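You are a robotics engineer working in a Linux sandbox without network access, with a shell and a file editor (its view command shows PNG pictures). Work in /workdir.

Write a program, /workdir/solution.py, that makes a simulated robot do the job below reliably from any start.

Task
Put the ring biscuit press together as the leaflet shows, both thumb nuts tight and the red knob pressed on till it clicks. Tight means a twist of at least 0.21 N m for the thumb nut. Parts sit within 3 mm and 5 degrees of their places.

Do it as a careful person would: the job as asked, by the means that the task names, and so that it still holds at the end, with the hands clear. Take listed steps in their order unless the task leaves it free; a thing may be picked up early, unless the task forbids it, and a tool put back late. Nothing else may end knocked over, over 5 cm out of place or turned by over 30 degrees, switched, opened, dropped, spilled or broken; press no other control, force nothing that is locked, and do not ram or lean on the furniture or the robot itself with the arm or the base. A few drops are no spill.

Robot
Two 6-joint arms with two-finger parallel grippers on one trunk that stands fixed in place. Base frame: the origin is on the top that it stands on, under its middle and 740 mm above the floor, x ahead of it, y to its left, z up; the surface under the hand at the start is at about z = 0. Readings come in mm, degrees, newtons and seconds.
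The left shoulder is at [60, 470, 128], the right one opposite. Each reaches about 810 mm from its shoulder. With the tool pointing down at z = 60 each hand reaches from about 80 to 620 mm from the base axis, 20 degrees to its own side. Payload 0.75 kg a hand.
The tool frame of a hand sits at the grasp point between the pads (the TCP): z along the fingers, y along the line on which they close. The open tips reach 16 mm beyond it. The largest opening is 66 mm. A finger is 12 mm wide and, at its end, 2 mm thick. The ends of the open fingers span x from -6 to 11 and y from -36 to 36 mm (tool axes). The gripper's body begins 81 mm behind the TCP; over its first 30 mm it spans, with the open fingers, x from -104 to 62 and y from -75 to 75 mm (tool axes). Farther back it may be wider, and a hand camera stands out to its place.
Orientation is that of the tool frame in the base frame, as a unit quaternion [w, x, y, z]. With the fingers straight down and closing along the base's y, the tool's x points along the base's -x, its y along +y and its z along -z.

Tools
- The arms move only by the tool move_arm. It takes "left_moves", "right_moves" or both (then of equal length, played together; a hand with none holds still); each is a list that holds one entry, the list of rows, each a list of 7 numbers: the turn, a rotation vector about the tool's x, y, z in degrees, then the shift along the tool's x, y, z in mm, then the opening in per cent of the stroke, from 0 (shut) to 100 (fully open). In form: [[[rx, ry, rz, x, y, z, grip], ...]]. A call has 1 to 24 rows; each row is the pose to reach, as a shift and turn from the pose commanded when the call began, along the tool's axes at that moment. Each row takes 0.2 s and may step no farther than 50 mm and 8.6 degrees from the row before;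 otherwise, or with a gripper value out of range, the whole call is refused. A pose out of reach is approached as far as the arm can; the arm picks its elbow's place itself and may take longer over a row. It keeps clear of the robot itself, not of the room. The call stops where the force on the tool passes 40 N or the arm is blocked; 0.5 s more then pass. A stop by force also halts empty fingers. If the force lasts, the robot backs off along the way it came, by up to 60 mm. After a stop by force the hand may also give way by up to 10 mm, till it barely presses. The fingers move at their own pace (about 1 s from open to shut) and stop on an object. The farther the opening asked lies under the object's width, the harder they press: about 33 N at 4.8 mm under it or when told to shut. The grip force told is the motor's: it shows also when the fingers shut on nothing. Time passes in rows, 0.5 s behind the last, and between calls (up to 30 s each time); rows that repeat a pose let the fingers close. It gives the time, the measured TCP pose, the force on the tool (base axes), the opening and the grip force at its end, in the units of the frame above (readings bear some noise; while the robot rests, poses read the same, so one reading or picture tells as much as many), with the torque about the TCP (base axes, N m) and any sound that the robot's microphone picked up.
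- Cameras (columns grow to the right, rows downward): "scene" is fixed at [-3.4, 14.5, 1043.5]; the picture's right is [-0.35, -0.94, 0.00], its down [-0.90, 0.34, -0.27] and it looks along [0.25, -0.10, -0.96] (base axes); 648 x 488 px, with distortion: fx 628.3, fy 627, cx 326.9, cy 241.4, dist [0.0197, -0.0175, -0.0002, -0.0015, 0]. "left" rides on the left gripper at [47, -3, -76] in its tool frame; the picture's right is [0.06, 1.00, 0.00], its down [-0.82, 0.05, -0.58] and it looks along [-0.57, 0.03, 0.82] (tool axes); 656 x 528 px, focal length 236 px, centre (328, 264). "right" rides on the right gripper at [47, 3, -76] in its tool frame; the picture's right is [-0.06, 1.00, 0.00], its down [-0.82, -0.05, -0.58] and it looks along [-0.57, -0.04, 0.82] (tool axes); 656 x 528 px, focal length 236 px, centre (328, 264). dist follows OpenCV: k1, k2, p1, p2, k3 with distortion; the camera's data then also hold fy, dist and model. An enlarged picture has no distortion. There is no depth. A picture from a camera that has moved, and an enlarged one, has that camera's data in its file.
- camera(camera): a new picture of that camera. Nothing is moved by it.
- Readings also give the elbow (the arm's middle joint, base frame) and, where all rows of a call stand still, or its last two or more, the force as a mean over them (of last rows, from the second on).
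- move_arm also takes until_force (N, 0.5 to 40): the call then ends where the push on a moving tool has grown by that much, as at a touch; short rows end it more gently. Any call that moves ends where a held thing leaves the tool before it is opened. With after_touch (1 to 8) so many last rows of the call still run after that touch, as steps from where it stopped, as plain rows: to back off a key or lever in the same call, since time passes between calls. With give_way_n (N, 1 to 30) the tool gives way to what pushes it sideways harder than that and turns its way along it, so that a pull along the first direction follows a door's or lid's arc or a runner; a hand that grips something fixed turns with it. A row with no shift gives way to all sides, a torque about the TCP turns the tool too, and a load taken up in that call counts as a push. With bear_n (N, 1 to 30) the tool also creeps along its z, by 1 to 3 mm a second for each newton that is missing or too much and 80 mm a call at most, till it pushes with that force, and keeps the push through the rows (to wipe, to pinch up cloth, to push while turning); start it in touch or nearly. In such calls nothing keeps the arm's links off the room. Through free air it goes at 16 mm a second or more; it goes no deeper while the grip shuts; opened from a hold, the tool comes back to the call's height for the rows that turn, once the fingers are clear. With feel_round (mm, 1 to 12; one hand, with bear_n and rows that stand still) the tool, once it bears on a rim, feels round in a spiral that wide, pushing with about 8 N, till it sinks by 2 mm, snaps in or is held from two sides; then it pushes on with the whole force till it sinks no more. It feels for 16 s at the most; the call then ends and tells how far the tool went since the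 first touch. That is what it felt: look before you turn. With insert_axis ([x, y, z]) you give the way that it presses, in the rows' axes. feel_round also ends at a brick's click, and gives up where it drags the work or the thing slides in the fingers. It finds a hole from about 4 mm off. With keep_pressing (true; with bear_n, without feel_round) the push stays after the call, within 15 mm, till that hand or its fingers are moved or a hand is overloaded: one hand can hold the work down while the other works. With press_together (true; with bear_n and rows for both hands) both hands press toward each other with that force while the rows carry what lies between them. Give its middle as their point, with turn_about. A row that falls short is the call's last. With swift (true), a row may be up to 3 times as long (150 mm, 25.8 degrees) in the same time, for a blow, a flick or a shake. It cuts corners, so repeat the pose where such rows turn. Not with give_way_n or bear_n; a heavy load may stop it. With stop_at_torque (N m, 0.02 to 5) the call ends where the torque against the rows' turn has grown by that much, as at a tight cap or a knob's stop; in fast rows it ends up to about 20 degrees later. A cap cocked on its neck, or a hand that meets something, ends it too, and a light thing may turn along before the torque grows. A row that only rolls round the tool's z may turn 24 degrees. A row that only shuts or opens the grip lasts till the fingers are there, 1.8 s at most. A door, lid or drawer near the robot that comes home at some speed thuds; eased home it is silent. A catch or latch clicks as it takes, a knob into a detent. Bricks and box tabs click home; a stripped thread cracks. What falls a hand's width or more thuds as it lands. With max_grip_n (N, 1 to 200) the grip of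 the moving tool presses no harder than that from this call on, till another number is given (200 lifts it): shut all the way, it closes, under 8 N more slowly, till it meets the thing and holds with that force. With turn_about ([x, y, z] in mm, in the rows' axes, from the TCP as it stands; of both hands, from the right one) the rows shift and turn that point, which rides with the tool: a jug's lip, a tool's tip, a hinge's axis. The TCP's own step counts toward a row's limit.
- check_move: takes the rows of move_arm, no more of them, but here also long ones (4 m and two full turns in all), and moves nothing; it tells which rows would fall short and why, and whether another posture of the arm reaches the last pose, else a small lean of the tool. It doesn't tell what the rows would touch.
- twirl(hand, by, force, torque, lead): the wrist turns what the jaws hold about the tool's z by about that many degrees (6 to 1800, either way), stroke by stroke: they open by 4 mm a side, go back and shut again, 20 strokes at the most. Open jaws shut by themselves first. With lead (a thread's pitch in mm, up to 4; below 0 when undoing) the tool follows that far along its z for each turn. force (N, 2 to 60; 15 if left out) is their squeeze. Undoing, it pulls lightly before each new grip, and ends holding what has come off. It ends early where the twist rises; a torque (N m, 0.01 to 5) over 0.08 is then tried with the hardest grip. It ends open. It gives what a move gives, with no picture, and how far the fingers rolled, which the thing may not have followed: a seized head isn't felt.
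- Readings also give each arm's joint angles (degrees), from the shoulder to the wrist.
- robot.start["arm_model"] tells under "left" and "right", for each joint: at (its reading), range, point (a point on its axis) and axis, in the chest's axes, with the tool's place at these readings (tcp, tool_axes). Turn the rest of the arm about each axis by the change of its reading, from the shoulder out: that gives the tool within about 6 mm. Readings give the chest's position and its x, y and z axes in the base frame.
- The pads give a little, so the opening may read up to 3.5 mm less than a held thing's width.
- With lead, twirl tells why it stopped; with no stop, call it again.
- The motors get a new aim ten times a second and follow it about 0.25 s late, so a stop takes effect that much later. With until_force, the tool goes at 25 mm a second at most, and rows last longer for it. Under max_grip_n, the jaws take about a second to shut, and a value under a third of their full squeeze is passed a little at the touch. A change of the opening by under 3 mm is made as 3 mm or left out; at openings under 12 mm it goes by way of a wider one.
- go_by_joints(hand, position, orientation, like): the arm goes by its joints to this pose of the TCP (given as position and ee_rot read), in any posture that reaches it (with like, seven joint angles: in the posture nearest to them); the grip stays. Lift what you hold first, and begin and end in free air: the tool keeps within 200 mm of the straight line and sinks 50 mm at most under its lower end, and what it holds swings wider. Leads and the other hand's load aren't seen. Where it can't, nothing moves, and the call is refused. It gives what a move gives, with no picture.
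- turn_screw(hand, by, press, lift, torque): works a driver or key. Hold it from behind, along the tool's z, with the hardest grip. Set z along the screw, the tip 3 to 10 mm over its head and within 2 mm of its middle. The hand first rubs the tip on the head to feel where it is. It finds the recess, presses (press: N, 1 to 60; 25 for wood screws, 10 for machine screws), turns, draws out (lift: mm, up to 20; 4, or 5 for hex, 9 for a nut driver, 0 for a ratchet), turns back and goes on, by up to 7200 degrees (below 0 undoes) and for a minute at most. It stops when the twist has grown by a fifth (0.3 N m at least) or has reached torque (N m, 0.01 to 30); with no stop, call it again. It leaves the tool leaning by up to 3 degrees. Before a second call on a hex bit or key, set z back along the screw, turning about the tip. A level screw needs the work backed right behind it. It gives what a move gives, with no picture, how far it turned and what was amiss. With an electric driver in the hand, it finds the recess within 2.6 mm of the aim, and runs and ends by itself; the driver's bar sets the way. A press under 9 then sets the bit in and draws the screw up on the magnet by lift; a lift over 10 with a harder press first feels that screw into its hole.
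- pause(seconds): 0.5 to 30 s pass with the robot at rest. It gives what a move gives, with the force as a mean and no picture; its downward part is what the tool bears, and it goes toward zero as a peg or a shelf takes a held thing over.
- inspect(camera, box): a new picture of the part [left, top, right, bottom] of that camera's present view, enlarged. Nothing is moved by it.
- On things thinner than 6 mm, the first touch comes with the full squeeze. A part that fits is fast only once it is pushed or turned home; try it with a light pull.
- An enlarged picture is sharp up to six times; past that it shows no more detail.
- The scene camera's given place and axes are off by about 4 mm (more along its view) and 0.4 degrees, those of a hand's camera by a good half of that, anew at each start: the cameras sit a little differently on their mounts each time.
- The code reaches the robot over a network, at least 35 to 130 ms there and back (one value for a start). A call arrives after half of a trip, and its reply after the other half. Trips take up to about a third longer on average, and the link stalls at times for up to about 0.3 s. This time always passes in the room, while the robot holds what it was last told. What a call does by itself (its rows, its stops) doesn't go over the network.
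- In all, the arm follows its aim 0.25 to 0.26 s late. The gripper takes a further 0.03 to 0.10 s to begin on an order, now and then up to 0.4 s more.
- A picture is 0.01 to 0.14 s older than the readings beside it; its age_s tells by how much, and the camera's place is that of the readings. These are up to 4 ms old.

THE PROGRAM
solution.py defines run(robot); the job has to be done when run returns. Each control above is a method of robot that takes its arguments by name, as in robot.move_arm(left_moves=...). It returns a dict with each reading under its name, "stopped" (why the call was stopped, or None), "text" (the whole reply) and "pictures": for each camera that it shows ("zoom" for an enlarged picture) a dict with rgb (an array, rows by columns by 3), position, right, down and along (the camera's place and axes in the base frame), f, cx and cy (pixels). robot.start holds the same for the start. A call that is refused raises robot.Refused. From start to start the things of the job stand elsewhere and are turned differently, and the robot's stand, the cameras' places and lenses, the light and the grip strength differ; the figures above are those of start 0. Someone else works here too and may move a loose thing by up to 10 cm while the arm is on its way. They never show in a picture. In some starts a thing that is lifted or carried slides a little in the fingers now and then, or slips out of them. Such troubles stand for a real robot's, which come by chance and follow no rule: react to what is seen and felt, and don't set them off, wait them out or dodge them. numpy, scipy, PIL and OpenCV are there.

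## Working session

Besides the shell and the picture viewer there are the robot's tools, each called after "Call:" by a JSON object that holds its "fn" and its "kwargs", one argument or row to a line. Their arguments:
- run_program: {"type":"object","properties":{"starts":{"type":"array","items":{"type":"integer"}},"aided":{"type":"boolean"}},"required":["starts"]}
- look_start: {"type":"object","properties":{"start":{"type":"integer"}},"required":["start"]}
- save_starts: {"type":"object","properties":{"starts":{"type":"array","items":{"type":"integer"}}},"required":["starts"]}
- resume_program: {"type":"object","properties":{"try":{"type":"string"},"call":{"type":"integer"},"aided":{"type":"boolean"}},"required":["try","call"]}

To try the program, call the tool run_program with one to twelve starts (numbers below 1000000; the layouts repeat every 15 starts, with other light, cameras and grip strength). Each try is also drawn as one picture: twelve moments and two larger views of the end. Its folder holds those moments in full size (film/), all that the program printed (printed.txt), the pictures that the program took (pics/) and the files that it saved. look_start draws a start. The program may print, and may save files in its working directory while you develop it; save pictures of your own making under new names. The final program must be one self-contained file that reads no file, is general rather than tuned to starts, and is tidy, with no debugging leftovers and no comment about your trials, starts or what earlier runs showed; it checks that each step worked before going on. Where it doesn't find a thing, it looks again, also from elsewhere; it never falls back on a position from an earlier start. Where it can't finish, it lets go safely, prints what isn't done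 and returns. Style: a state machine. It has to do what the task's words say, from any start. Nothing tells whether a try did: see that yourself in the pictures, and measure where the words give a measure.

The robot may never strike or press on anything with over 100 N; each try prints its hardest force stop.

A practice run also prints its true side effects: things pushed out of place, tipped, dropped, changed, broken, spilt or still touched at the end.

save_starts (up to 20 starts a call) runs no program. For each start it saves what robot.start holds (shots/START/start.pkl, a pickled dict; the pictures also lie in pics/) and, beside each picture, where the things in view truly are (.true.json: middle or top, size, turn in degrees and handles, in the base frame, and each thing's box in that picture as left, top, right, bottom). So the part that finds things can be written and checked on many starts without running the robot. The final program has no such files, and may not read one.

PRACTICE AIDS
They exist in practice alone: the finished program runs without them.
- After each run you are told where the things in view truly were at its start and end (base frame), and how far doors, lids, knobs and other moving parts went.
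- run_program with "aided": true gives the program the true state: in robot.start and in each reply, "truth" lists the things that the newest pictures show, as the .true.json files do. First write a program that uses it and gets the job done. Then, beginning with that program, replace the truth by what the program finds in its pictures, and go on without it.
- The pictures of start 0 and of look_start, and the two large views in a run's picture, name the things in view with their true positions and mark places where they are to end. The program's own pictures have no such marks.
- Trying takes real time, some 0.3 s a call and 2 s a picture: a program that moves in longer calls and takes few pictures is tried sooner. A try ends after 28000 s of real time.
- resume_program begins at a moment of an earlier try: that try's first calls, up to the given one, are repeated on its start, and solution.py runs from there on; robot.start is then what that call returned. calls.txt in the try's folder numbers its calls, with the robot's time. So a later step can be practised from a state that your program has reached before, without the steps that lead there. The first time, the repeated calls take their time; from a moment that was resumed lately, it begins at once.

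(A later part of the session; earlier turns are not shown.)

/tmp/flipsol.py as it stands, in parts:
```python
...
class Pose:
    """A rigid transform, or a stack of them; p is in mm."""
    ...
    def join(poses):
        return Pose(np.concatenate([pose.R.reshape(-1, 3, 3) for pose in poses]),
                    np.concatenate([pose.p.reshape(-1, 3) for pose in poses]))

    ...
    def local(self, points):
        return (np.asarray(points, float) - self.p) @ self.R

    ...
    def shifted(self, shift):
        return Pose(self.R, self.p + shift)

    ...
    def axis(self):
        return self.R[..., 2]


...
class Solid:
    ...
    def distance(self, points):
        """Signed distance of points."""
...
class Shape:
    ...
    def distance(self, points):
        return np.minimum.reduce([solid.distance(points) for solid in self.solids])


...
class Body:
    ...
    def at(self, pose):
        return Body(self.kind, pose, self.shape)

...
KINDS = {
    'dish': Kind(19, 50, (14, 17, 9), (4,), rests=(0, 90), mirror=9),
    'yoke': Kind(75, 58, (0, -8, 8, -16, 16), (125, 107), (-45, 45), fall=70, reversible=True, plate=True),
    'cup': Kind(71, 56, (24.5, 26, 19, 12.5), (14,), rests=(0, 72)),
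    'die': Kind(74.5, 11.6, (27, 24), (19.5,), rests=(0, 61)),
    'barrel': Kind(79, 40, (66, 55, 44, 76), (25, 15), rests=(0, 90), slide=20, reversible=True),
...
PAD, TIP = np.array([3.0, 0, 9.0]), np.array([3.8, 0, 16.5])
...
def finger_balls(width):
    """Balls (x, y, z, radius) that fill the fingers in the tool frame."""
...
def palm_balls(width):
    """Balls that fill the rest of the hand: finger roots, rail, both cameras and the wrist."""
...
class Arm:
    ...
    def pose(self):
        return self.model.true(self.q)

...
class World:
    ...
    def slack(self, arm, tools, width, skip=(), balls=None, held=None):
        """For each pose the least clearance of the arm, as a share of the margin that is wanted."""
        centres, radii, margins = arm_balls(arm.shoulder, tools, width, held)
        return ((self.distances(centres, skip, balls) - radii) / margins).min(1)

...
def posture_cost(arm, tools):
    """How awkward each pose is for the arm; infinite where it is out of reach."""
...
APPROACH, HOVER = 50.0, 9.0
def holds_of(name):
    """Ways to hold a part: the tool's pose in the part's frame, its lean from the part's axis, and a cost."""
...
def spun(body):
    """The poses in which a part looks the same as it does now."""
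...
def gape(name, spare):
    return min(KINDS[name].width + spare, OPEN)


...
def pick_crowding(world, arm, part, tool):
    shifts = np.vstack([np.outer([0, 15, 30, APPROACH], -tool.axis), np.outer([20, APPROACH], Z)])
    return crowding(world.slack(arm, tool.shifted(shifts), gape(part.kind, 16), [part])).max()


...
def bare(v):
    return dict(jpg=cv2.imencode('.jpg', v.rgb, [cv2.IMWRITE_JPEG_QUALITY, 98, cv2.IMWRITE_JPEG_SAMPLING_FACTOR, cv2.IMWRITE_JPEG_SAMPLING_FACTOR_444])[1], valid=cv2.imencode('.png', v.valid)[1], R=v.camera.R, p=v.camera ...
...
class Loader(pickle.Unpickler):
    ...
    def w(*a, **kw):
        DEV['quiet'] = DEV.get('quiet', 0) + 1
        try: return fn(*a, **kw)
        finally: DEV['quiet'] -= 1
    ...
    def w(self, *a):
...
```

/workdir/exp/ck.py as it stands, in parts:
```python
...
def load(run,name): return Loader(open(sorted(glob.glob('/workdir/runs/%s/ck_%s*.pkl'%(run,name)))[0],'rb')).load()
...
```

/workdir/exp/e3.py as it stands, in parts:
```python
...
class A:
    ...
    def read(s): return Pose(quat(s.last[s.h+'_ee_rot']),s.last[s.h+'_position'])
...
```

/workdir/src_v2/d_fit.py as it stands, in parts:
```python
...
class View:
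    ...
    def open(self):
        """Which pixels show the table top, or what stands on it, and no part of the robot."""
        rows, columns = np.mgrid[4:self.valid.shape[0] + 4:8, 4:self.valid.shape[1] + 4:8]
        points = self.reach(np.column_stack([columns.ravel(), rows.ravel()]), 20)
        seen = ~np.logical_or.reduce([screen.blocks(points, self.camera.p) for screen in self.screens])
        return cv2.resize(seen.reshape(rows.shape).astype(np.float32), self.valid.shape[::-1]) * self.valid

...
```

```bash
cd /workdir; grep -h -E "INJECTED FLIP" runs/034_start*/log.txt | head -20; grep -l "FLIP done" runs/034_start*/log.txt; sed -n '/INJECTED DROP/,$p' runs/034_start141/log.txt | grep -v -E "move |fit f[0-9]+_(survey|search|audit)_stand|world:" | cut -c1-230 | head -120
```

```text
[82 141s 614] INJECTED FLIP from tilt 1 True
[98 189s 733] INJECTED FLIP from tilt 72 True
[115 240s 808] INJECTED FLIP done
[110 190s 734] INJECTED FLIP from tilt 0 True
[127 256s 989] INJECTED FLIP from tilt 1 True
[142 304s 1113] INJECTED FLIP from tilt 1 True
[158 360s 1211] INJECTED FLIP from tilt 72 True
[161 381s 1249] INJECTED FLIP from tilt 69 True
[178 432s 1319] INJECTED FLIP done
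[81 145s 545] INJECTED FLIP from tilt 1 True
[96 194s 667] INJECTED FLIP from tilt 72 True
[100 230s 771] INJECTED FLIP from tilt 70 True
[116 282s 846] INJECTED FLIP done
[80 147s 543] INJECTED FLIP from tilt 0 True
[96 197s 649] INJECTED FLIP from tilt 72 True
[113 251s 729] INJECTED FLIP done
[74 136s 547] INJECTED FLIP from tilt 2 True
[90 187s 666] INJECTED FLIP from tilt 72 True
[95 214s 751] INJECTED FLIP from tilt 72 True
[111 265s 834] INJECTED FLIP done
runs/034_start134/log.txt
runs/034_start136/log.txt
runs/034_start137/log.txt
runs/034_start140/log.txt
runs/034_start141/log.txt
[186 420s 1241] INJECTED DROP die [279.  -4. 191.] tilt 14
[187 422s 1243] SOUND heard thud
[188 422s 1244] TROUBLE carry let go on purpose
[188 422s 1244] STATE recover ('die', 0)
[189 424s 1245] STATE survey ('die', 0)
[205 432s 1276]   weigh leaflet [582.  47. 137.] tilt 0 q 0.75 g 8.6
[205 432s 1277]   weigh board [ 314. -180.    1.] tilt 0 q 0.83 g 13.6
[205 432s 1277]   weigh board [313. 320.   2.] tilt 0 q 0.93 g 14.6
[205 432s 1277]   weigh knob [ 341. -179.   24.] tilt 2 q 0.65 g 3.4
[205 432s 1278]   weigh bridge [272. 442.  12.] tilt 5 q 0.86 g 5.0
[205 432s 1278]   weigh plunger [ 416. -193.   72.] tilt 1 q 0.69 g 4.0
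[205 432s 1278]   weigh sleeve [388. 394.  50.] tilt 177 q 0.85 g 6.7
[205 432s 1278]   weigh sleeve [387. 334.  50.] tilt 179 q 0.87 g 5.8
[205 432s 1279]   weigh nut [250. 334.  16.] tilt 1 q 0.80 g 3.9
[205 432s 1279]   weigh nut [380. 229.  16.] tilt 2 q 0.75 g 5.2
[205 432s 1279]   weigh barrel [ 403. -101.   52.] tilt 0 q 0.60 g 4.8
[205 432s 1285]   find die die [230. -34.  12.] tilt 120 q 0.51 g 2.4 scene
[205 432s 1286] STATE audit ('die', 0)
[207 432s 1297]   fit f053_audit_cup ['left', 'right'] score 0.74 n 295 shift [0.09 0.03 0.34] turn [ 0.55  0.15 -0.  ] sd [0.14 0.25 0.14 0.3  0.41 1.5 ]
[207 432s 1297]       truth [308.0, 69.0, 83.0] tilt 0 yaw 97.0 mine-truth [ 4.15 -0.11 -0.2 ] tilt 0.5
[207 432s 1297] STATE search ('die', 0)
[207 432s 1297] STATE choose ('die', 0)
[207 432s 1406] STATE search ('die', 0)
[215 478s 1442]   weigh leaflet [582.  48. 136.] tilt 0 q 0.69 g 4.4
[215 478s 1442]   weigh board [ 314. -180.    1.] tilt 0 q 0.82 g 9.0
[215 478s 1443]   weigh board [313. 320.   2.] tilt 0 q 0.93 g 8.0
[215 478s 1443]   weigh knob [ 342. -181.   24.] tilt 3 q 0.74 g 3.9
[215 478s 1443]   weigh bridge [272. 442.  12.] tilt 5 q 0.85 g 4.5
[215 478s 1443]   weigh plunger [ 415. -193.   72.] tilt 1 q 0.61 g 2.2
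[215 478s 1443]   weigh sleeve [387. 394.  50.] tilt 179 q 0.85 g 3.0
[215 478s 1443]   weigh sleeve [387. 334.  50.] tilt 179 q 0.86 g 3.2
[215 478s 1443]   weigh nut [250. 334.  16.] tilt 1 q 0.80 g 2.5
[215 478s 1444]   weigh nut [380. 229.  16.] tilt 2 q 0.77 g 2.2
[215 478s 1444]   weigh barrel [ 404. -101.   52.] tilt 0 q 0.64 g 4.0
[215 478s 1446]   find die die [230. -33.  13.] tilt 121 q 0.49 g 0.6 scene
[215 478s 1447] STATE search ('die', 0)
[215 478s 1447] STATE choose ('die', 0)
[215 478s 1511] STATE search ('die', 0)
[223 509s 1546]   weigh leaflet [582.  48. 137.] tilt 0 q 0.70 g 4.5
[223 509s 1546]   weigh board [ 314. -180.    1.] tilt 0 q 0.85 g 9.3
[223 509s 1547]   weigh board [313. 320.   2.] tilt 0 q 0.93 g 8.0
[223 509s 1547]   weigh knob [ 342. -181.   24.] tilt 3 q 0.73 g 3.8
[223 509s 1547]   weigh bridge [272. 442.  12.] tilt 5 q 0.84 g 4.5
[223 509s 1547]   weigh plunger [ 415. -193.   72.] tilt 1 q 0.64 g 2.3
[223 509s 1547]   weigh sleeve [387. 394.  50.] tilt 179 q 0.87 g 3.3
[223 509s 1547]   weigh sleeve [387. 334.  50.] tilt 179 q 0.86 g 3.2
[223 509s 1547]   weigh nut [250. 334.  16.] tilt 1 q 0.80 g 2.5
[223 509s 1548]   weigh nut [380. 229.  16.] tilt 2 q 0.75 g 2.2
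[223 509s 1548]   weigh barrel [ 403. -101.   52.] tilt 0 q 0.65 g 4.1
[223 509s 1551]   find die die [213. -44.  25.] tilt 53 q 0.44 g 0.9 scene
[223 509s 1552] STATE search ('die', 0)
[223 509s 1552] STATE choose ('die', 0)
[223 509s 1554]   plan die [213. -44.  25.] tilt 53 right seat cost 0.7 pad [ 0.  0. 27.] lean 38 pick q [  76.   18.  105.  -15.   47. -126.] put q [ 75.  38.  64. -36.  63.  73.] at [311.86  69.58  74.5 ]
[223 509s 1554] STATE reach ('die', 0)
[224 522s 1562] STATE inspect_part ('die', 0)
[226 522s 1566]   fit f060_inspect_part_die ['right'] score 0.38 n 520 shift [-2.25 -2.07 -0.8 ] turn [ 4.44 -5.39  1.28] sd [0.06 0.06 0.33 3.63 2.39 2.5 ]
[226 522s 1566]       truth [224.0, -34.0, 12.0] tilt 120 yaw -62.0 mine-truth [-12.79 -12.49  12.03] tilt 60.0
[226 522s 1566]   weigh die [211. -46.  24.] tilt 60 q 0.22 g -1.0
[226 522s 1568]   find die die [229. -35.  25.] tilt 43 q 0.33 g 0.1 right
[227 522s 1571]   fit f061_inspect_part_die ['right'] score 0.34 n 518 shift [ 1.95  1.73 -1.58] turn [-3.92  4.77  0.91] sd [0.06 0.08 0.43 3.23 2.04 3.25]
[227 522s 1571]       truth [224.0, -34.0, 12.0] tilt 120 yaw -62.0 mine-truth [ 7.09  0.4  11.33] tilt 49.5
[227 522s 1571]   weigh die [231. -34.  23.] tilt 50 q 0.25 g -0.7
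[227 522s 1571] TROUBLE inspect_part the die is not where it seemed to be
[227 522s 1571] STATE recover ('die', 0)
[227 522s 1571] STATE survey ('die', 0)
[243 530s 1604]   weigh leaflet [582.  47. 137.] tilt 0 q 0.75 g 11.8
[243 530s 1604]   weigh board [ 318. -182.   -2.] tilt 0 q 0.88 g 14.1
[243 530s 1605]   weigh board [313. 320.   2.] tilt 0 q 0.93 g 14.8
[243 530s 1606]   weigh knob [ 341. -180.   24.] tilt 2 q 0.66 g 3.3
[243 530s 1606]   weigh bridge [272. 442.  12.] tilt 5 q 0.85 g 5.8
[243 530s 1607]   weigh plunger [ 415. -193.   72.] tilt 1 q 0.67 g 4.4
[243 530s 1607]   weigh sleeve [388. 395.  49.] tilt 179 q 0.86 g 6.4
[243 530s 1607]   weigh sleeve [387. 334.  50.] tilt 179 q 0.87 g 5.5
[243 530s 1608]   weigh nut [250. 334.  16.] tilt 1 q 0.80 g 4.5
[243 530s 1608]   weigh nut [380. 229.  16.] tilt 2 q 0.77 g 5.4
[243 530s 1608]   weigh barrel [ 404. -101.   52.] tilt 1 q 0.63 g 5.5
[243 530s 1614]   find die die [230. -34.  12.] tilt 120 q 0.51 g 0.4 scene
[243 530s 1615] STATE audit ('die', 0)
[245 530s 1625]   fit f065_audit_cup ['left', 'right'] score 0.72 n 366 shift [ 0.21 -0.2  -0.18] turn [ 0.1  -0.25 -0.  ] sd [0.12 0.17 0.1  0.26 0.33 1.5 ]
[245 530s 1625]       truth [308.0, 69.0, 83.0] tilt 0 yaw 97.0 mine-truth [ 4.36 -0.31 -0.38] tilt 0.5
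[247 530s 1630]   fit f067_audit_die ['left', 'right'] score 0.30 n 58 shift [-0.19 -0.18 -0.34] turn [ 0.   -0.09 -0.  ] sd [0.47 0.65 0.38 1.12 1.16 1.5 ]
[247 530s 1630]       truth [224.0, -34.0, 12.0] tilt 120 yaw -62.0 mine-truth [ 87.67 103.4   77.16] tilt 0.1
[247 530s 1632]   fit f067_audit_die ['left', 'right'] score 0.48 n 42 shift [ 9.5   2.25 -3.08] turn [-2.12 12.14  0.09] sd [0.58 0.56 0.3  2.49 1.66 9.74]
[247 530s 1632]       truth [224.0, -34.0, 12.0] tilt 120 yaw -62.0 mine-truth [ 97.36 105.83  71.42] tilt 12.3
[247 530s 1633]   fit f067_audit_die ['left', 'right'] score 0.35 n 252 shift [ 6.87  6.08 11.12] turn [-10.79  -0.34  -0.  ] sd [0.19 0.45 0.25 0.95 2.05 9.81]
[247 530s 1633]       truth [224.0, -34.0, 12.0] tilt 120 yaw -62.0 mine-truth [ 94.74 109.65  94.62] tilt 10.8
[247 530s 1634]   fit f067_audit_die ['left', 'right'] score 0.43 n 217 shift [ 0.19 -0.97 -0.7 ] turn [ 0.04 -0.59  0.  ] sd [ 0.21  0.5   0.16  0.86  0.57 10.  ]
[247 530s 1634]       truth [224.0, -34.0, 12.0] tilt 120 yaw -62.0 mine-truth [ 88.05 102.61  91.8 ] tilt 0.6
[247 530s 1636]   fit f067_audit_die ['left', 'right'] score 0.43 n 217 shift [ 0.2  -0.97 -9.68] turn [ 0.03 -0.58  0.  ] sd [ 0.21  0.5   0.16  0.87  0.58 10.  ]
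[247 530s 1636]       truth [224.0, -34.0, 12.0] tilt 120 yaw -62.0 mine-truth [ 88.06 102.61  91.82] tilt 0.6
[247 530s 1636] STATE search ('die', 0)
[255 549s 1654]   weigh leaflet [582.  48. 137.] tilt 0 q 0.70 g 4.6
[255 549s 1655]   weigh board [ 314. -180.    1.] tilt 0 q 0.76 g 9.0
[255 549s 1655]   weigh board [313. 320.   2.] tilt 0 q 0.93 g 6.4
[255 549s 1656]   weigh knob [ 341. -179.   24.] tilt 2 q 0.69 g 3.0
[255 549s 1656]   weigh bridge [272. 442.  12.] tilt 5 q 0.85 g 4.5
[255 549s 1657]   weigh plunger [ 415. -193.   72.] tilt 1 q 0.64 g 2.2
[255 549s 1657]   weigh sleeve [387. 394.  50.] tilt 179 q 0.86 g 3.1
[255 549s 1658]   weigh sleeve [387. 334.  50.] tilt 179 q 0.87 g 3.2
[255 549s 1659]   weigh nut [250. 334.  16.] tilt 1 q 0.79 g 2.4
[255 549s 1659]   weigh nut [380. 229.  16.] tilt 2 q 0.75 g 2.2
[255 549s 1660]   weigh barrel [ 404. -101.   52.] tilt 0 q 0.68 g 4.6
[255 549s 1667]   find die die [223. -34.  24.] tilt 32 q 0.56 g 0.4 scene
[255 549s 1668] STATE search ('die', 0)
[264 563s 1691]   weigh leaflet [582.  47. 137.] tilt 0 q 0.75 g 5.1
[264 563s 1691]   weigh board [ 314. -180.    1.] tilt 0 q 0.83 g 5.7
[264 563s 1692]   weigh board [313. 320.   2.] tilt 0 q 0.92 g 12.1
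[264 563s 1692]   weigh knob [ 341. -179.   24.] tilt 2 q 0.66 g 1.8
[264 563s 1693]   weigh bridge [272. 442.  12.] tilt 5 q 0.84 g 7.2
[264 563s 1693]   weigh plunger [ 415. -193.   72.] tilt 1 q 0.69 g 2.8
[264 563s 1693]   weigh sleeve [387. 394.  50.] tilt 179 q 0.86 g 3.2
[264 563s 1694]   weigh sleeve [387. 335.  50.] tilt 179 q 0.78 g 6.2
[264 563s 1694]   weigh nut [250. 334.  16.] tilt 1 q 0.80 g 4.2
[264 563s 1695]   weigh nut [380. 229.  16.] tilt 2 q 0.78 g 4.1
[264 563s 1695]   weigh barrel [ 403. -101.   51.] tilt 0 q 0.60 g 1.9
[264 563s 1697]   find die die [ 319. -550.   25.] tilt 45 q 0.44 g 0.7 scene
[264 563s 1698] STATE search ('die', 0)
[264 563s 1698] STATE choose ('die', 0)
[264 563s 1742]   plan die [ 319. -550.   25.] tilt 45 right ASIDE tilt 61 cost 2.2 pad [ 0.  0. 24.] lean 83 pick q [  9.  14. 126. -39.  74. -64.] put q [18. 39. 71.  1. 91.  3.] at [ 492.67 -321.6    17.49]
[264 563s 1742] STATE reach ('die', 0)
```

View /workdir/runs/034_start141/film.png

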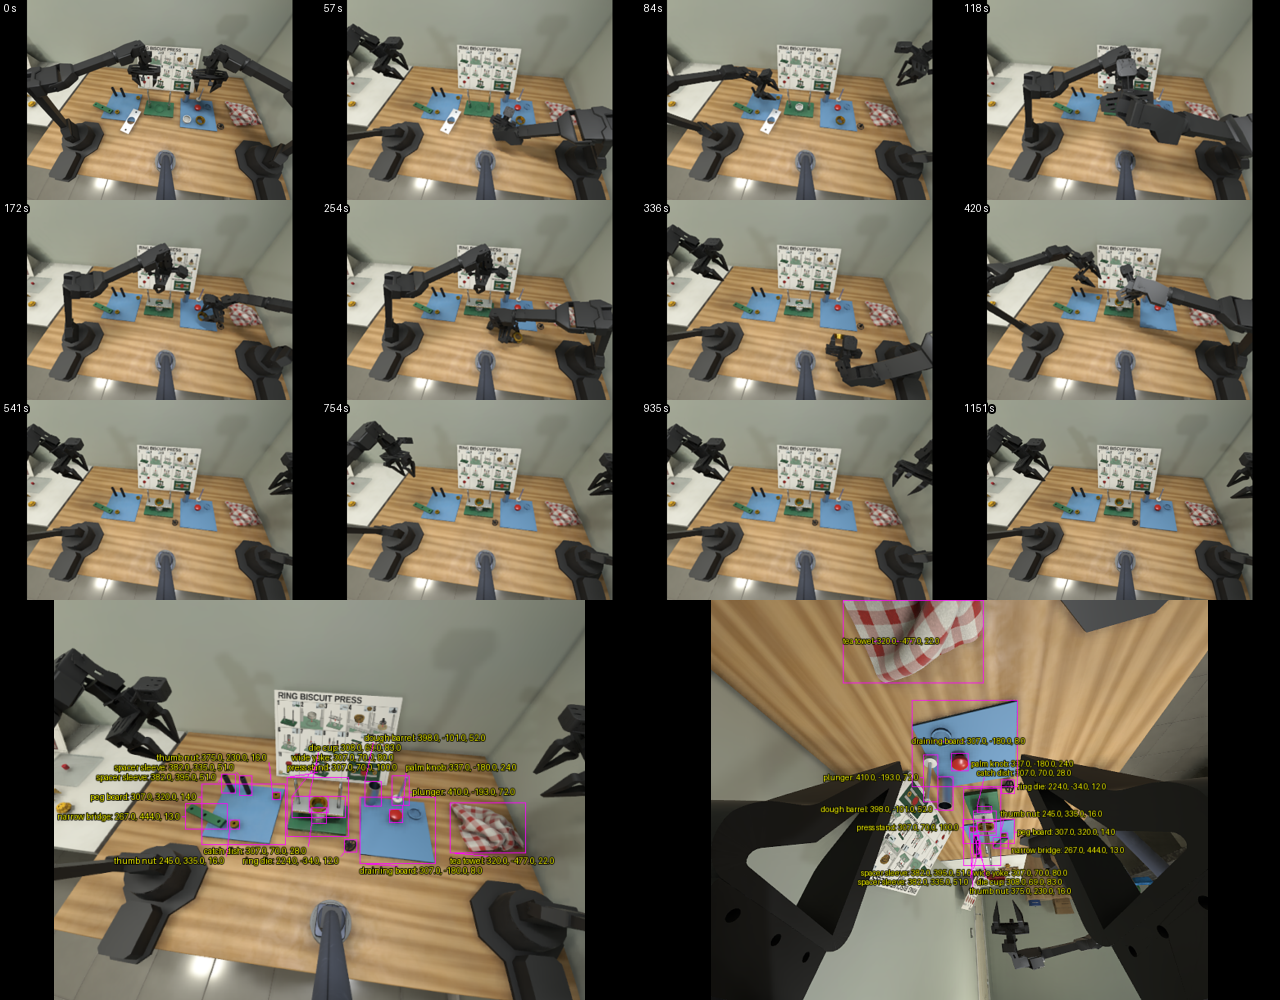

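```bash
cd /workdir && export OMP_NUM_THREADS=1 OPENBLAS_NUM_THREADS=1 && cat exp/ck.py; for d in runs/034_start*; do grep -A400 "INJECTED DROP\|left the tool\|did not come up" $d/log.txt | grep -E "INJECTED DROP|TROUBLE|ASIDE" | cut -c1-150 | sed "s/^/${d##*start} /" | grep -v "let go on"; done | head -80; cat > exp/t_die.py <<'E'
exec(open('/workdir/exp/ck.py').read())
j=Loader(open('/workdir/runs/034_start141/ck_207_choose.pkl','rb')).load(); w=j.world; arms=j.rig.arms
part=[b for b in w.loose if b.kind=='die'][0]; print(part.middle,part.pose.axis,w.stand.pose.local(part.middle))
kind,poses=KINDS['die'],spun(part); bare,palm,fingers=part.at(Pose()),palm_balls(kind.width),finger_balls(kind.width+3)
for hold,lean,cost in holds_of('die'):
    if np.min(bare.distance(hold(palm[:,:3]))-palm[:,3])<5 or np.min(bare.distance(hold(fingers[:,:3]))-fingers[:,3])<0: continue
    p=poses@hold; p=p[p.axis[:,2]<-0.2]
    if not len(p): continue
    for arm in arms:
        passed=Pose.join([p.shifted(s) for s in (0*Z,-APPROACH*p.axis,APPROACH*Z)]); c=posture_cost(arm,passed).reshape(3,-1).mean(0)
        ok=np.flatnonzero(np.isfinite(c))
        if len(ok): print(arm.side,'lean',lean,'pad',hold(PAD).round(),'reach',len(ok),'best slack',w.slack(arm,p[ok],gape('die',16),[part]).max().round(2),'crowd',min(pick_crowding(w,arm,part,p[i]) for i in ok))
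E
python exp/t_die.py
```

```text
import sys,os,types,time,glob,pickle
os.makedirs('/tmp/ck',exist_ok=True); os.chdir('/tmp/ck')
mod=types.ModuleType('sol'); sys.modules['sol']=mod; G=mod.__dict__
exec(compile(open('/workdir/solution.py').read(),'/workdir/solution.py','exec'),G)
globals().update({k:v for k,v in G.items() if not k.startswith('__')})
DEV['robot']=None
def load(run,name): return Loader(open(sorted(glob.glob('/workdir/runs/%s/ck_%s*.pkl'%(run,name)))[0],'rb')).load()
def worst(world,arm,tool,width,skip=(),held=None,balls=None):
    c,r,m=arm_balls(arm.shoulder,Pose.join([tool]),width,held); s=((world.distances(c,skip,balls)-r)/m)[0]; i=np.argmin(s)
    b=min([b for b in world.bodies+FIXTURES if not any(b is o for o in skip)],key=lambda b:b.distance(c[0,i]))
    return 'slack %.2f room %.1f ball %s r%.0f at %s near %s %.1f'%(s[i],s[i]*m[i],tool.local(c[0,i]).round(),r[i],c[0,i].round(),b.kind,b.distance(c[0,i])-r[i])
130 [118 220s 594] INJECTED DROP die [267. -29. 146.] tilt 9
130 [242 427s 1060] INJECTED DROP sleeve [387. 289. 142.] tilt 1
130 [356 590s 1402] INJECTED DROP bridge [308. 277. 143.] tilt 0
130 [426 696s 1628] INJECTED DROP nut [273. 234. 181.] tilt 1
130 [451 709s 1761]   plan nut [397. 224.  14.] tilt 90 left ASIDE tilt 90 cost 1.2 pad [ 0.  0. 12.] lean 83 pick q [-34.  26.  94.  -4.  66. -31.] put q
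130 [550 942s 2197]   plan nut [277. 268.  17.] tilt 178 left ASIDE tilt 90 cost 6.7 pad [-0.  0.  6.] lean 128 pick q [-32.  34.  97. -16.  98. -16.] put
130 [636 1150s 2560] INJECTED DROP knob [411. -33. 144.] tilt 0
131 [117 213s 643] INJECTED DROP die [ 232. -182.  108.] tilt 15
131 [177 304s 854] INJECTED DROP barrel [ 361. -114.  147.] tilt 0
131 [349 590s 1508] TROUBLE lift the bridge did not come up
132 [381 655s 1618] INJECTED DROP nut [190. 155. 209.] tilt 7
132 [514 910s 2154] TROUBLE spin the hand lost its hold on it: None
132 [576 1035s 2397] INJECTED DROP knob [314. -51. 256.] tilt 3
133 [77 157s 554] TROUBLE carry the left arm: stopped in row 24 (left hand): the held thing left the tool; the commanded pose is now the measured one
133 [151 290s 836] INJECTED DROP cup [303.  -6. 113.] tilt 13
133 [274 507s 1367] INJECTED DROP plunger [415. -64. 222.] tilt 1
134 [382 680s 1793] INJECTED DROP nut [343. 176. 118.] tilt 1
135 [31 61s 360] TROUBLE carry the right arm: stopped in row 6 (right hand): the held thing left the tool; the commanded pose is now the measured one
135 [119 210s 676] INJECTED DROP cup [ 259. -105.   97.] tilt 27
135 [142 218s 902]   plan cup [ 201. -156.   16.] tilt 172 right ASIDE tilt 72 cost 6.3 pad [ 0.   0.  12.5] lean 120 pick q [ 96.  17. 135. -77.  59. 139
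135 [169 316s 1026] TROUBLE lift the cup did not come up
135 [249 433s 1276] TROUBLE lift the barrel did not come up
135 [676 1210s 2910] INJECTED DROP knob [ 428. -161.  216.] tilt 1
136 [29 62s 395] INJECTED DROP dish [ 162. -197.   71.] tilt 1
136 [110 190s 734]   plan cup [ 189. -291.   20.] tilt 0 right ASIDE tilt 72 cost 6.5 pad [-0.   0.  24.5] lean 68 pick q [ 90.  24. 127. -39.  90. 161.] 
136 [127 256s 989]   plan cup [ 451. -323.   11.] tilt 1 right ASIDE tilt 72 cost 12.6 pad [-2.77  0.   27.15] lean 68 pick q [   2.   20.  142.  129.   5
136 [142 304s 1113]   plan cup [ 452. -325.   11.] tilt 1 right ASIDE tilt 72 cost 12.2 pad [ 0.  0. 26.] lean 68 pick q [   3.   20.  142.  132.   55. -1
136 [158 360s 1211]   plan cup [ 450. -326.   25.] tilt 72 right ASIDE tilt 180 cost 12.1 pad [ 0.   0.  12.5] lean 135 pick q [   4.   17.  142.  133.   
136 [161 381s 1249]   plan cup [ 453. -323.   27.] tilt 69 right ASIDE tilt 180 cost 12.3 pad [ 2.6  0.  11. ] lean 120 pick q [  4.  13. 136. 108.  36.  
136 [197 446s 1448]   plan cup [ 450. -322.   12.] tilt 179 right ASIDE tilt 72 cost 9.1 pad [ 0.   0.  12.5] lean 135 pick q [ 5. 42. 80. 33. 92. 41.] pu
136 [225 539s 1561] TROUBLE lift the cup did not come up
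136 [275 616s 1720] INJECTED DROP die [ 278. -308.  138.] tilt 30
136 [333 701s 1905] INJECTED DROP barrel [ 347. -230.  129.] tilt 1
137 [145 355s 1128] TROUBLE carry the right arm: stopped in row 15 (right hand): the held thing left the tool; the commanded pose is now the measured one
137 [163 361s 1254]   plan cup [ 42. -62.  14.] tilt 178 right ASIDE tilt 72 cost 8.9 pad [ 0.   0.  12.5] lean 135 pick q [ 80.  11. 138. 111.  27.  41.]
137 [212 503s 1468] INJECTED DROP die [ 280. -212.  190.] tilt 17
137 [267 584s 1628] TROUBLE lift the barrel did not come up
137 [350 717s 1919] INJECTED DROP sleeve [279. 202. 113.] tilt 68
137 [493 926s 2333] INJECTED DROP nut [370.  18. 212.] tilt 2
137 [606 1127s 2729]   plan nut [395.  45.  13.] tilt 178 left ASIDE tilt 90 cost 7.3 pad [-0.  0.  6.] lean 128 pick q [ -44.   27.  111. -111.   24.  13
137 [631 1204s 2829] TROUBLE lift the nut did not come up
137 [704 1354s 3164]   plan knob [ 436. -239.   11.] tilt 179 right ASIDE tilt 95 cost 9.4 pad [ 2.38  0.   17.17] lean 128 pick q [  13.   44.   78.   42
138 [27 66s 397] INJECTED DROP dish [ 175. -121.   71.] tilt 38
138 [212 377s 1049] INJECTED DROP sleeve [266. 146. 212.] tilt 3
138 [418 740s 1783] TROUBLE carry the left arm: stopped in row 5 (left hand): the held thing left the tool; the commanded pose is now the measured one
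138 [529 941s 2193] INJECTED DROP knob [ 368. -124.   90.] tilt 76
138 [545 949s 2267]   plan knob [394. -99.  11.] tilt 179 right ASIDE tilt 95 cost 10.2 pad [ 2.38  0.   17.17] lean 128 pick q [ 67.  32. 103. -73.  53. 
139 [106 218s 666] INJECTED DROP cup [ 184. -290.  159.] tilt 1
139 [161 318s 906] INJECTED DROP die [ 278. -284.  142.] tilt 36
140 [410 771s 1869] INJECTED DROP nut [348. 212.  91.] tilt 1
141 [186 420s 1241] INJECTED DROP die [279.  -4. 191.] tilt 14
141 [227 522s 1571] TROUBLE inspect_part the die is not where it seemed to be
141 [264 563s 1742]   plan die [ 319. -550.   25.] tilt 45 right ASIDE tilt 61 cost 2.2 pad [ 0.  0. 24.] lean 83 pick q [  9.  14. 126. -39.  74. -64.] p
141 [268 597s 1790] TROUBLE inspect_part the die is not where it seemed to be
141 [290 623s 1876] TROUBLE inspect_part the die is not where it seemed to be
[229.89 -33.58  12.34] [ 0.72  0.48 -0.5 ] [-103.03   82.13   12.34]
left lean -112.5 pad [ 0.  0. 27.] reach 6 best slack -1.69 crowd inf
right lean -112.5 pad [ 0.  0. 27.] reach 7 best slack -1.69 crowd inf
left lean -112.5 pad [ 3.  0. 26.] reach 6 best slack -0.25 crowd inf
right lean -112.5 pad [ 3.  0. 26.] reach 7 best slack -0.25 crowd inf
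left lean -105.0 pad [ 0.  0. 27.] reach 5 best slack -2.18 crowd inf
right lean -105.0 pad [ 0.  0. 27.] reach 5 best slack -2.18 crowd inf
left lean -105.0 pad [ 3.  0. 26.] reach 5 best slack -1.79 crowd inf
right lean -105.0 pad [ 3.  0. 26.] reach 5 best slack -1.79 crowd inf
left lean -105.0 pad [ 3.  0. 23.] reach 5 best slack -1.27 crowd inf
right lean -105.0 pad [ 3.  0. 23.] reach 5 best slack -1.2 crowd inf
left lean -97.5 pad [ 0.  0. 27.] reach 3 best slack -4.6 crowd inf
right lean -97.5 pad [ 0.  0. 27.] reach 4 best slack -4.6 crowd inf
left lean -97.5 pad [ 3.  0. 27.] reach 3 best slack -3.17 crowd inf
right lean -97.5 pad [ 3.  0. 27.] reach 4 best slack -3.17 crowd inf
left lean -97.5 pad [ 0.  0. 24.] reach 3 best slack -4.36 crowd inf
right lean -97.5 pad [ 0.  0. 24.] reach 4 best slack -4.36 crowd inf
left lean -97.5 pad [ 3.  0. 24.] reach 3 best slack -1.71 crowd inf
right lean -97.5 pad [ 3.  0. 24.] reach 4 best slack -1.7 crowd inf
left lean -90.0 pad [ 0.  0. 27.] reach 4 best slack -4.04 crowd inf
right lean -90.0 pad [ 0.  0. 27.] reach 4 best slack -4.04 crowd inf
left lean -90.0 pad [ 3.  0. 27.] reach 4 best slack -3.56 crowd inf
right lean -90.0 pad [ 3.  0. 27.] reach 4 best slack -3.56 crowd inf
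left lean -90.0 pad [ 0.  0. 24.] reach 4 best slack -4.02 crowd inf
right lean -90.0 pad [ 0.  0. 24.] reach 4 best slack -4.02 crowd inf
left lean -90.0 pad [ 3.  0. 24.] reach 4 best slack -2.06 crowd inf
right lean -90.0 pad [ 3.  0. 24.] reach 4 best slack -2.06 crowd inf
left lean -82.5 pad [ 0.  0. 27.] reach 4 best slack -2.88 crowd inf
right lean -82.5 pad [ 0.  0. 27.] reach 2 best slack -6.16 crowd inf
left lean -82.5 pad [ 3.  0. 27.] reach 4 best slack -2.82 crowd inf
right lean -82.5 pad [ 3.  0. 27.] reach 2 best slack -3.86 crowd inf
left lean -82.5 pad [ 0.  0. 24.] reach 4 best slack -2.88 crowd inf
right lean -82.5 pad [ 0.  0. 24.] reach 2 best slack -4.66 crowd inf
left lean -82.5 pad [ 3.  0. 24.] reach 4 best slack -2.37 crowd inf
right lean -82.5 pad [ 3.  0. 24.] reach 2 best slack -2.37 crowd inf
left lean -75.0 pad [ 0.  0. 27.] reach 5 best slack -2.85 crowd inf
right lean -75.0 pad [ 0.  0. 27.] reach 1 best slack -8.73 crowd inf
left lean -75.0 pad [ 3.  0. 28.] reach 5 best slack -2.7 crowd inf
right lean -75.0 pad [ 3.  0. 28.] reach 1 best slack -6.94 crowd inf
left lean -75.0 pad [ 0.  0. 24.] reach 5 best slack -2.97 crowd inf
right lean -75.0 pad [ 0.  0. 24.] reach 1 best slack -7.24 crowd inf
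left lean -75.0 pad [ 3.  0. 25.] reach 5 best slack -2.58 crowd inf
right lean -75.0 pad [ 3.  0. 25.] reach 1 best slack -5.45 crowd inf
left lean -67.5 pad [ 0.  0. 27.] reach 5 best slack -2.69 crowd inf
left lean -67.5 pad [ 3.  0. 28.] reach 5 best slack -2.31 crowd inf
left lean -67.5 pad [ 0.  0. 24.] reach 5 best slack -2.44 crowd inf
right lean -67.5 pad [ 0.  0. 24.] reach 1 best slack -7.04 crowd inf
left lean -67.5 pad [ 3.  0. 25.] reach 5 best slack -2.36 crowd inf
right lean -67.5 pad [ 3.  0. 25.] reach 1 best slack -5.53 crowd inf
left lean -60.0 pad [ 0.  0. 27.] reach 4 best slack -3.99 crowd inf
left lean -60.0 pad [ 3.  0. 28.] reach 4 best slack -3.8 crowd inf
left lean -60.0 pad [ 0.  0. 24.] reach 4 best slack -3.8 crowd inf
left lean -60.0 pad [ 3.  0. 26.] reach 4 best slack -3.03 crowd inf
left lean -52.5 pad [ 0.  0. 27.] reach 4 best slack -2.88 crowd inf
left lean -52.5 pad [ 2.  0. 29.] reach 4 best slack -3.03 crowd inf
left lean -52.5 pad [ 0.  0. 24.] reach 4 best slack -3.07 crowd inf
left lean -52.5 pad [ 2.  0. 26.] reach 4 best slack -2.65 crowd inf
left lean -45.0 pad [ 0.  0. 27.] reach 2 best slack -3.68 crowd inf
left lean -45.0 pad [ 0.  0. 24.] reach 2 best slack -3.49 crowd inf
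left lean 45.0 pad [ 0.  0. 27.] reach 2 best slack -8.32 crowd inf
left lean 45.0 pad [ 0.  0. 24.] reach 2 best slack -8.13 crowd inf
left lean 52.5 pad [ 0.  0. 27.] reach 4 best slack -5.87 crowd inf
left lean 52.5 pad [-2.  0. 29.] reach 4 best slack -5.73 crowd inf
left lean 52.5 pad [ 0.  0. 24.] reach 4 best slack -5.68 crowd inf
left lean 52.5 pad [-2.  0. 26.] reach 4 best slack -5.54 crowd inf
left lean 60.0 pad [ 0.  0. 27.] reach 5 best slack -3.34 crowd inf
left lean 60.0 pad [-3.  0. 28.] reach 5 best slack -3.15 crowd inf
left lean 60.0 pad [ 0.  0. 24.] reach 5 best slack -3.16 crowd inf
left lean 60.0 pad [-3.  0. 26.] reach 5 best slack -2.97 crowd inf
left lean 67.5 pad [ 0.  0. 27.] reach 6 best slack -4.3 crowd inf
right lean 67.5 pad [ 0.  0. 27.] reach 2 best slack -10.13 crowd inf
left lean 67.5 pad [-3.  0. 28.] reach 6 best slack -3.19 crowd inf
right lean 67.5 pad [-3.  0. 28.] reach 2 best slack -9.0 crowd inf
left lean 67.5 pad [ 0.  0. 24.] reach 6 best slack -3.45 crowd inf
right lean 67.5 pad [ 0.  0. 24.] reach 2 best slack -8.63 crowd inf
left lean 67.5 pad [-3.  0. 25.] reach 6 best slack -2.82 crowd inf
right lean 67.5 pad [-3.  0. 25.] reach 2 best slack -7.51 crowd inf
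left lean 75.0 pad [ 0.  0. 27.] reach 6 best slack -2.69 crowd inf
right lean 75.0 pad [ 0.  0. 27.] reach 3 best slack -7.87 crowd inf
left lean 75.0 pad [-3.  0. 28.] reach 6 best slack -2.62 crowd inf
right lean 75.0 pad [-3.  0. 28.] reach 3 best slack -6.08 crowd inf
left lean 75.0 pad [ 0.  0. 24.] reach 6 best slack -2.53 crowd inf
right lean 75.0 pad [ 0.  0. 24.] reach 3 best slack -6.37 crowd inf
left lean 75.0 pad [-3.  0. 25.] reach 6 best slack -2.55 crowd inf
right lean 75.0 pad [-3.  0. 25.] reach 3 best slack -4.58 crowd inf
left lean 82.5 pad [ 0.  0. 27.] reach 5 best slack -2.6 crowd inf
right lean 82.5 pad [ 0.  0. 27.] reach 4 best slack -5.38 crowd inf
left lean 82.5 pad [-3.  0. 27.] reach 5 best slack -2.44 crowd inf
right lean 82.5 pad [-3.  0. 27.] reach 4 best slack -3.09 crowd inf
left lean 82.5 pad [ 0.  0. 24.] reach 5 best slack -2.8 crowd inf
right lean 82.5 pad [ 0.  0. 24.] reach 4 best slack -3.89 crowd inf
left lean 82.5 pad [-3.  0. 24.] reach 5 best slack -1.9 crowd inf
right lean 82.5 pad [-3.  0. 24.] reach 4 best slack -1.9 crowd inf
left lean 90.0 pad [ 0.  0. 27.] reach 5 best slack -3.84 crowd inf
right lean 90.0 pad [ 0.  0. 27.] reach 5 best slack -5.43 crowd inf
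left lean 90.0 pad [-3.  0. 27.] reach 5 best slack -2.92 crowd inf
right lean 90.0 pad [-3.  0. 27.] reach 5 best slack -2.92 crowd inf
left lean 90.0 pad [ 0.  0. 24.] reach 5 best slack -3.94 crowd inf
right lean 90.0 pad [ 0.  0. 24.] reach 6 best slack -3.94 crowd inf
left lean 90.0 pad [-3.  0. 24.] reach 5 best slack -1.57 crowd inf
right lean 90.0 pad [-3.  0. 24.] reach 5 best slack -1.42 crowd inf
left lean 97.5 pad [ 0.  0. 27.] reach 4 best slack -4.75 crowd inf
right lean 97.5 pad [ 0.  0. 27.] reach 6 best slack -4.75 crowd inf
left lean 97.5 pad [-3.  0. 27.] reach 3 best slack -2.68 crowd inf
right lean 97.5 pad [-3.  0. 27.] reach 6 best slack -2.68 crowd inf
left lean 97.5 pad [ 0.  0. 24.] reach 3 best slack -3.87 crowd inf
right lean 97.5 pad [ 0.  0. 24.] reach 6 best slack -3.87 crowd inf
left lean 97.5 pad [-3.  0. 24.] reach 3 best slack -2.11 crowd inf
right lean 97.5 pad [-3.  0. 24.] reach 6 best slack -1.18 crowd inf
left lean 105.0 pad [ 0.  0. 27.] reach 5 best slack -2.54 crowd inf
right lean 105.0 pad [ 0.  0. 27.] reach 7 best slack -2.54 crowd inf
left lean 105.0 pad [-3.  0. 26.] reach 5 best slack -2.36 crowd inf
right lean 105.0 pad [-3.  0. 26.] reach 7 best slack -2.36 crowd inf
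left lean 105.0 pad [ 0.  0. 24.] reach 5 best slack -2.19 crowd inf
right lean 105.0 pad [ 0.  0. 24.] reach 7 best slack -2.19 crowd inf
left lean 105.0 pad [-3.  0. 23.] reach 5 best slack -0.87 crowd inf
right lean 105.0 pad [-3.  0. 23.] reach 7 best slack -0.87 crowd inf
left lean 112.5 pad [ 0.  0. 27.] reach 5 best slack -1.53 crowd inf
right lean 112.5 pad [ 0.  0. 27.] reach 8 best slack -1.53 crowd inf
left lean 112.5 pad [-3.  0. 26.] reach 5 best slack -1.28 crowd inf
right lean 112.5 pad [-3.  0. 26.] reach 8 best slack -1.28 crowd inf
left lean 112.5 pad [ 0.  0. 24.] reach 5 best slack -1.65 crowd inf
right lean 112.5 pad [ 0.  0. 24.] reach 8 best slack -1.65 crowd inf
left lean 112.5 pad [-3.  0. 23.] reach 5 best slack -0.49 crowd inf
right lean 112.5 pad [-3.  0. 23.] reach 8 best slack -0.49 crowd inf
left lean 120.0 pad [ 0.  0. 27.] reach 6 best slack -1.49 crowd inf
right lean 120.0 pad [ 0.  0. 27.] reach 12 best slack -1.49 crowd inf
left lean 120.0 pad [-3.  0. 26.] reach 6 best slack -1.49 crowd inf
right lean 120.0 pad [-3.  0. 26.] reach 12 best slack -1.49 crowd inf
```

```bash
cd /workdir && ls && wc -l src/*.py && cat build.sh && cat exp/t_die.py
```

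```text
__pycache__
build.sh
exp
knob0.png
knob2.txt
lg.sh
m.png
mont.py
nut0.png
nut1.png
nut2.png
nut2.txt
pics
runs
s1.txt
s2.txt
shots
solution.py
src
src_v1
src_v2
src_v3
src_v4
start0
sub.py
view
worlds
worlds2
worlds_det
   140 src/a_geom.py
   211 src/b_shapes.py
    66 src/c_parts.py
   276 src/d_fit.py
   277 src/d_search.py
    79 src/e_kin.py
    75 src/f_model.py
   149 src/g_arm.py
   433 src/h_plan.py
   116 src/i_rig.py
   650 src/x_job.py
   139 src/y_dev.py
     2 src/z_run.py
  2613 total
#!/bin/bash
# ./build.sh            -> final solution.py ; ./build.sh dev [extra files] -> with logging
cd /workdir
if [ "$1" = dev ]; then shift; cat src/[a-x]_*.py src/y_dev.py "$@" exp/trace.py > solution.py
else cat src/[a-x]_*.py src/z_run.py > solution.py; fi
python -m py_compile solution.py
exec(open('/workdir/exp/ck.py').read())
j=Loader(open('/workdir/runs/034_start141/ck_207_choose.pkl','rb')).load(); w=j.world; arms=j.rig.arms
part=[b for b in w.loose if b.kind=='die'][0]; print(part.middle,part.pose.axis,w.stand.pose.local(part.middle))
kind,poses=KINDS['die'],spun(part); bare,palm,fingers=part.at(Pose()),palm_balls(kind.width),finger_balls(kind.width+3)
for hold,lean,cost in holds_of('die'):
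    if np.min(bare.distance(hold(palm[:,:3]))-palm[:,3])<5 or np.min(bare.distance(hold(fingers[:,:3]))-fingers[:,3])<0: continue
    p=poses@hold; p=p[p.axis[:,2]<-0.2]
    if not len(p): continue
    for arm in arms:
        passed=Pose.join([p.shifted(s) for s in (0*Z,-APPROACH*p.axis,APPROACH*Z)]); c=posture_cost(arm,passed).reshape(3,-1).mean(0)
        ok=np.flatnonzero(np.isfinite(c))
        if len(ok): print(arm.side,'lean',lean,'pad',hold(PAD).round(),'reach',len(ok),'best slack',w.slack(arm,p[ok],gape('die',16),[part]).max().round(2),'crowd',min(pick_crowding(w,arm,part,p[i]) for i in ok))
```

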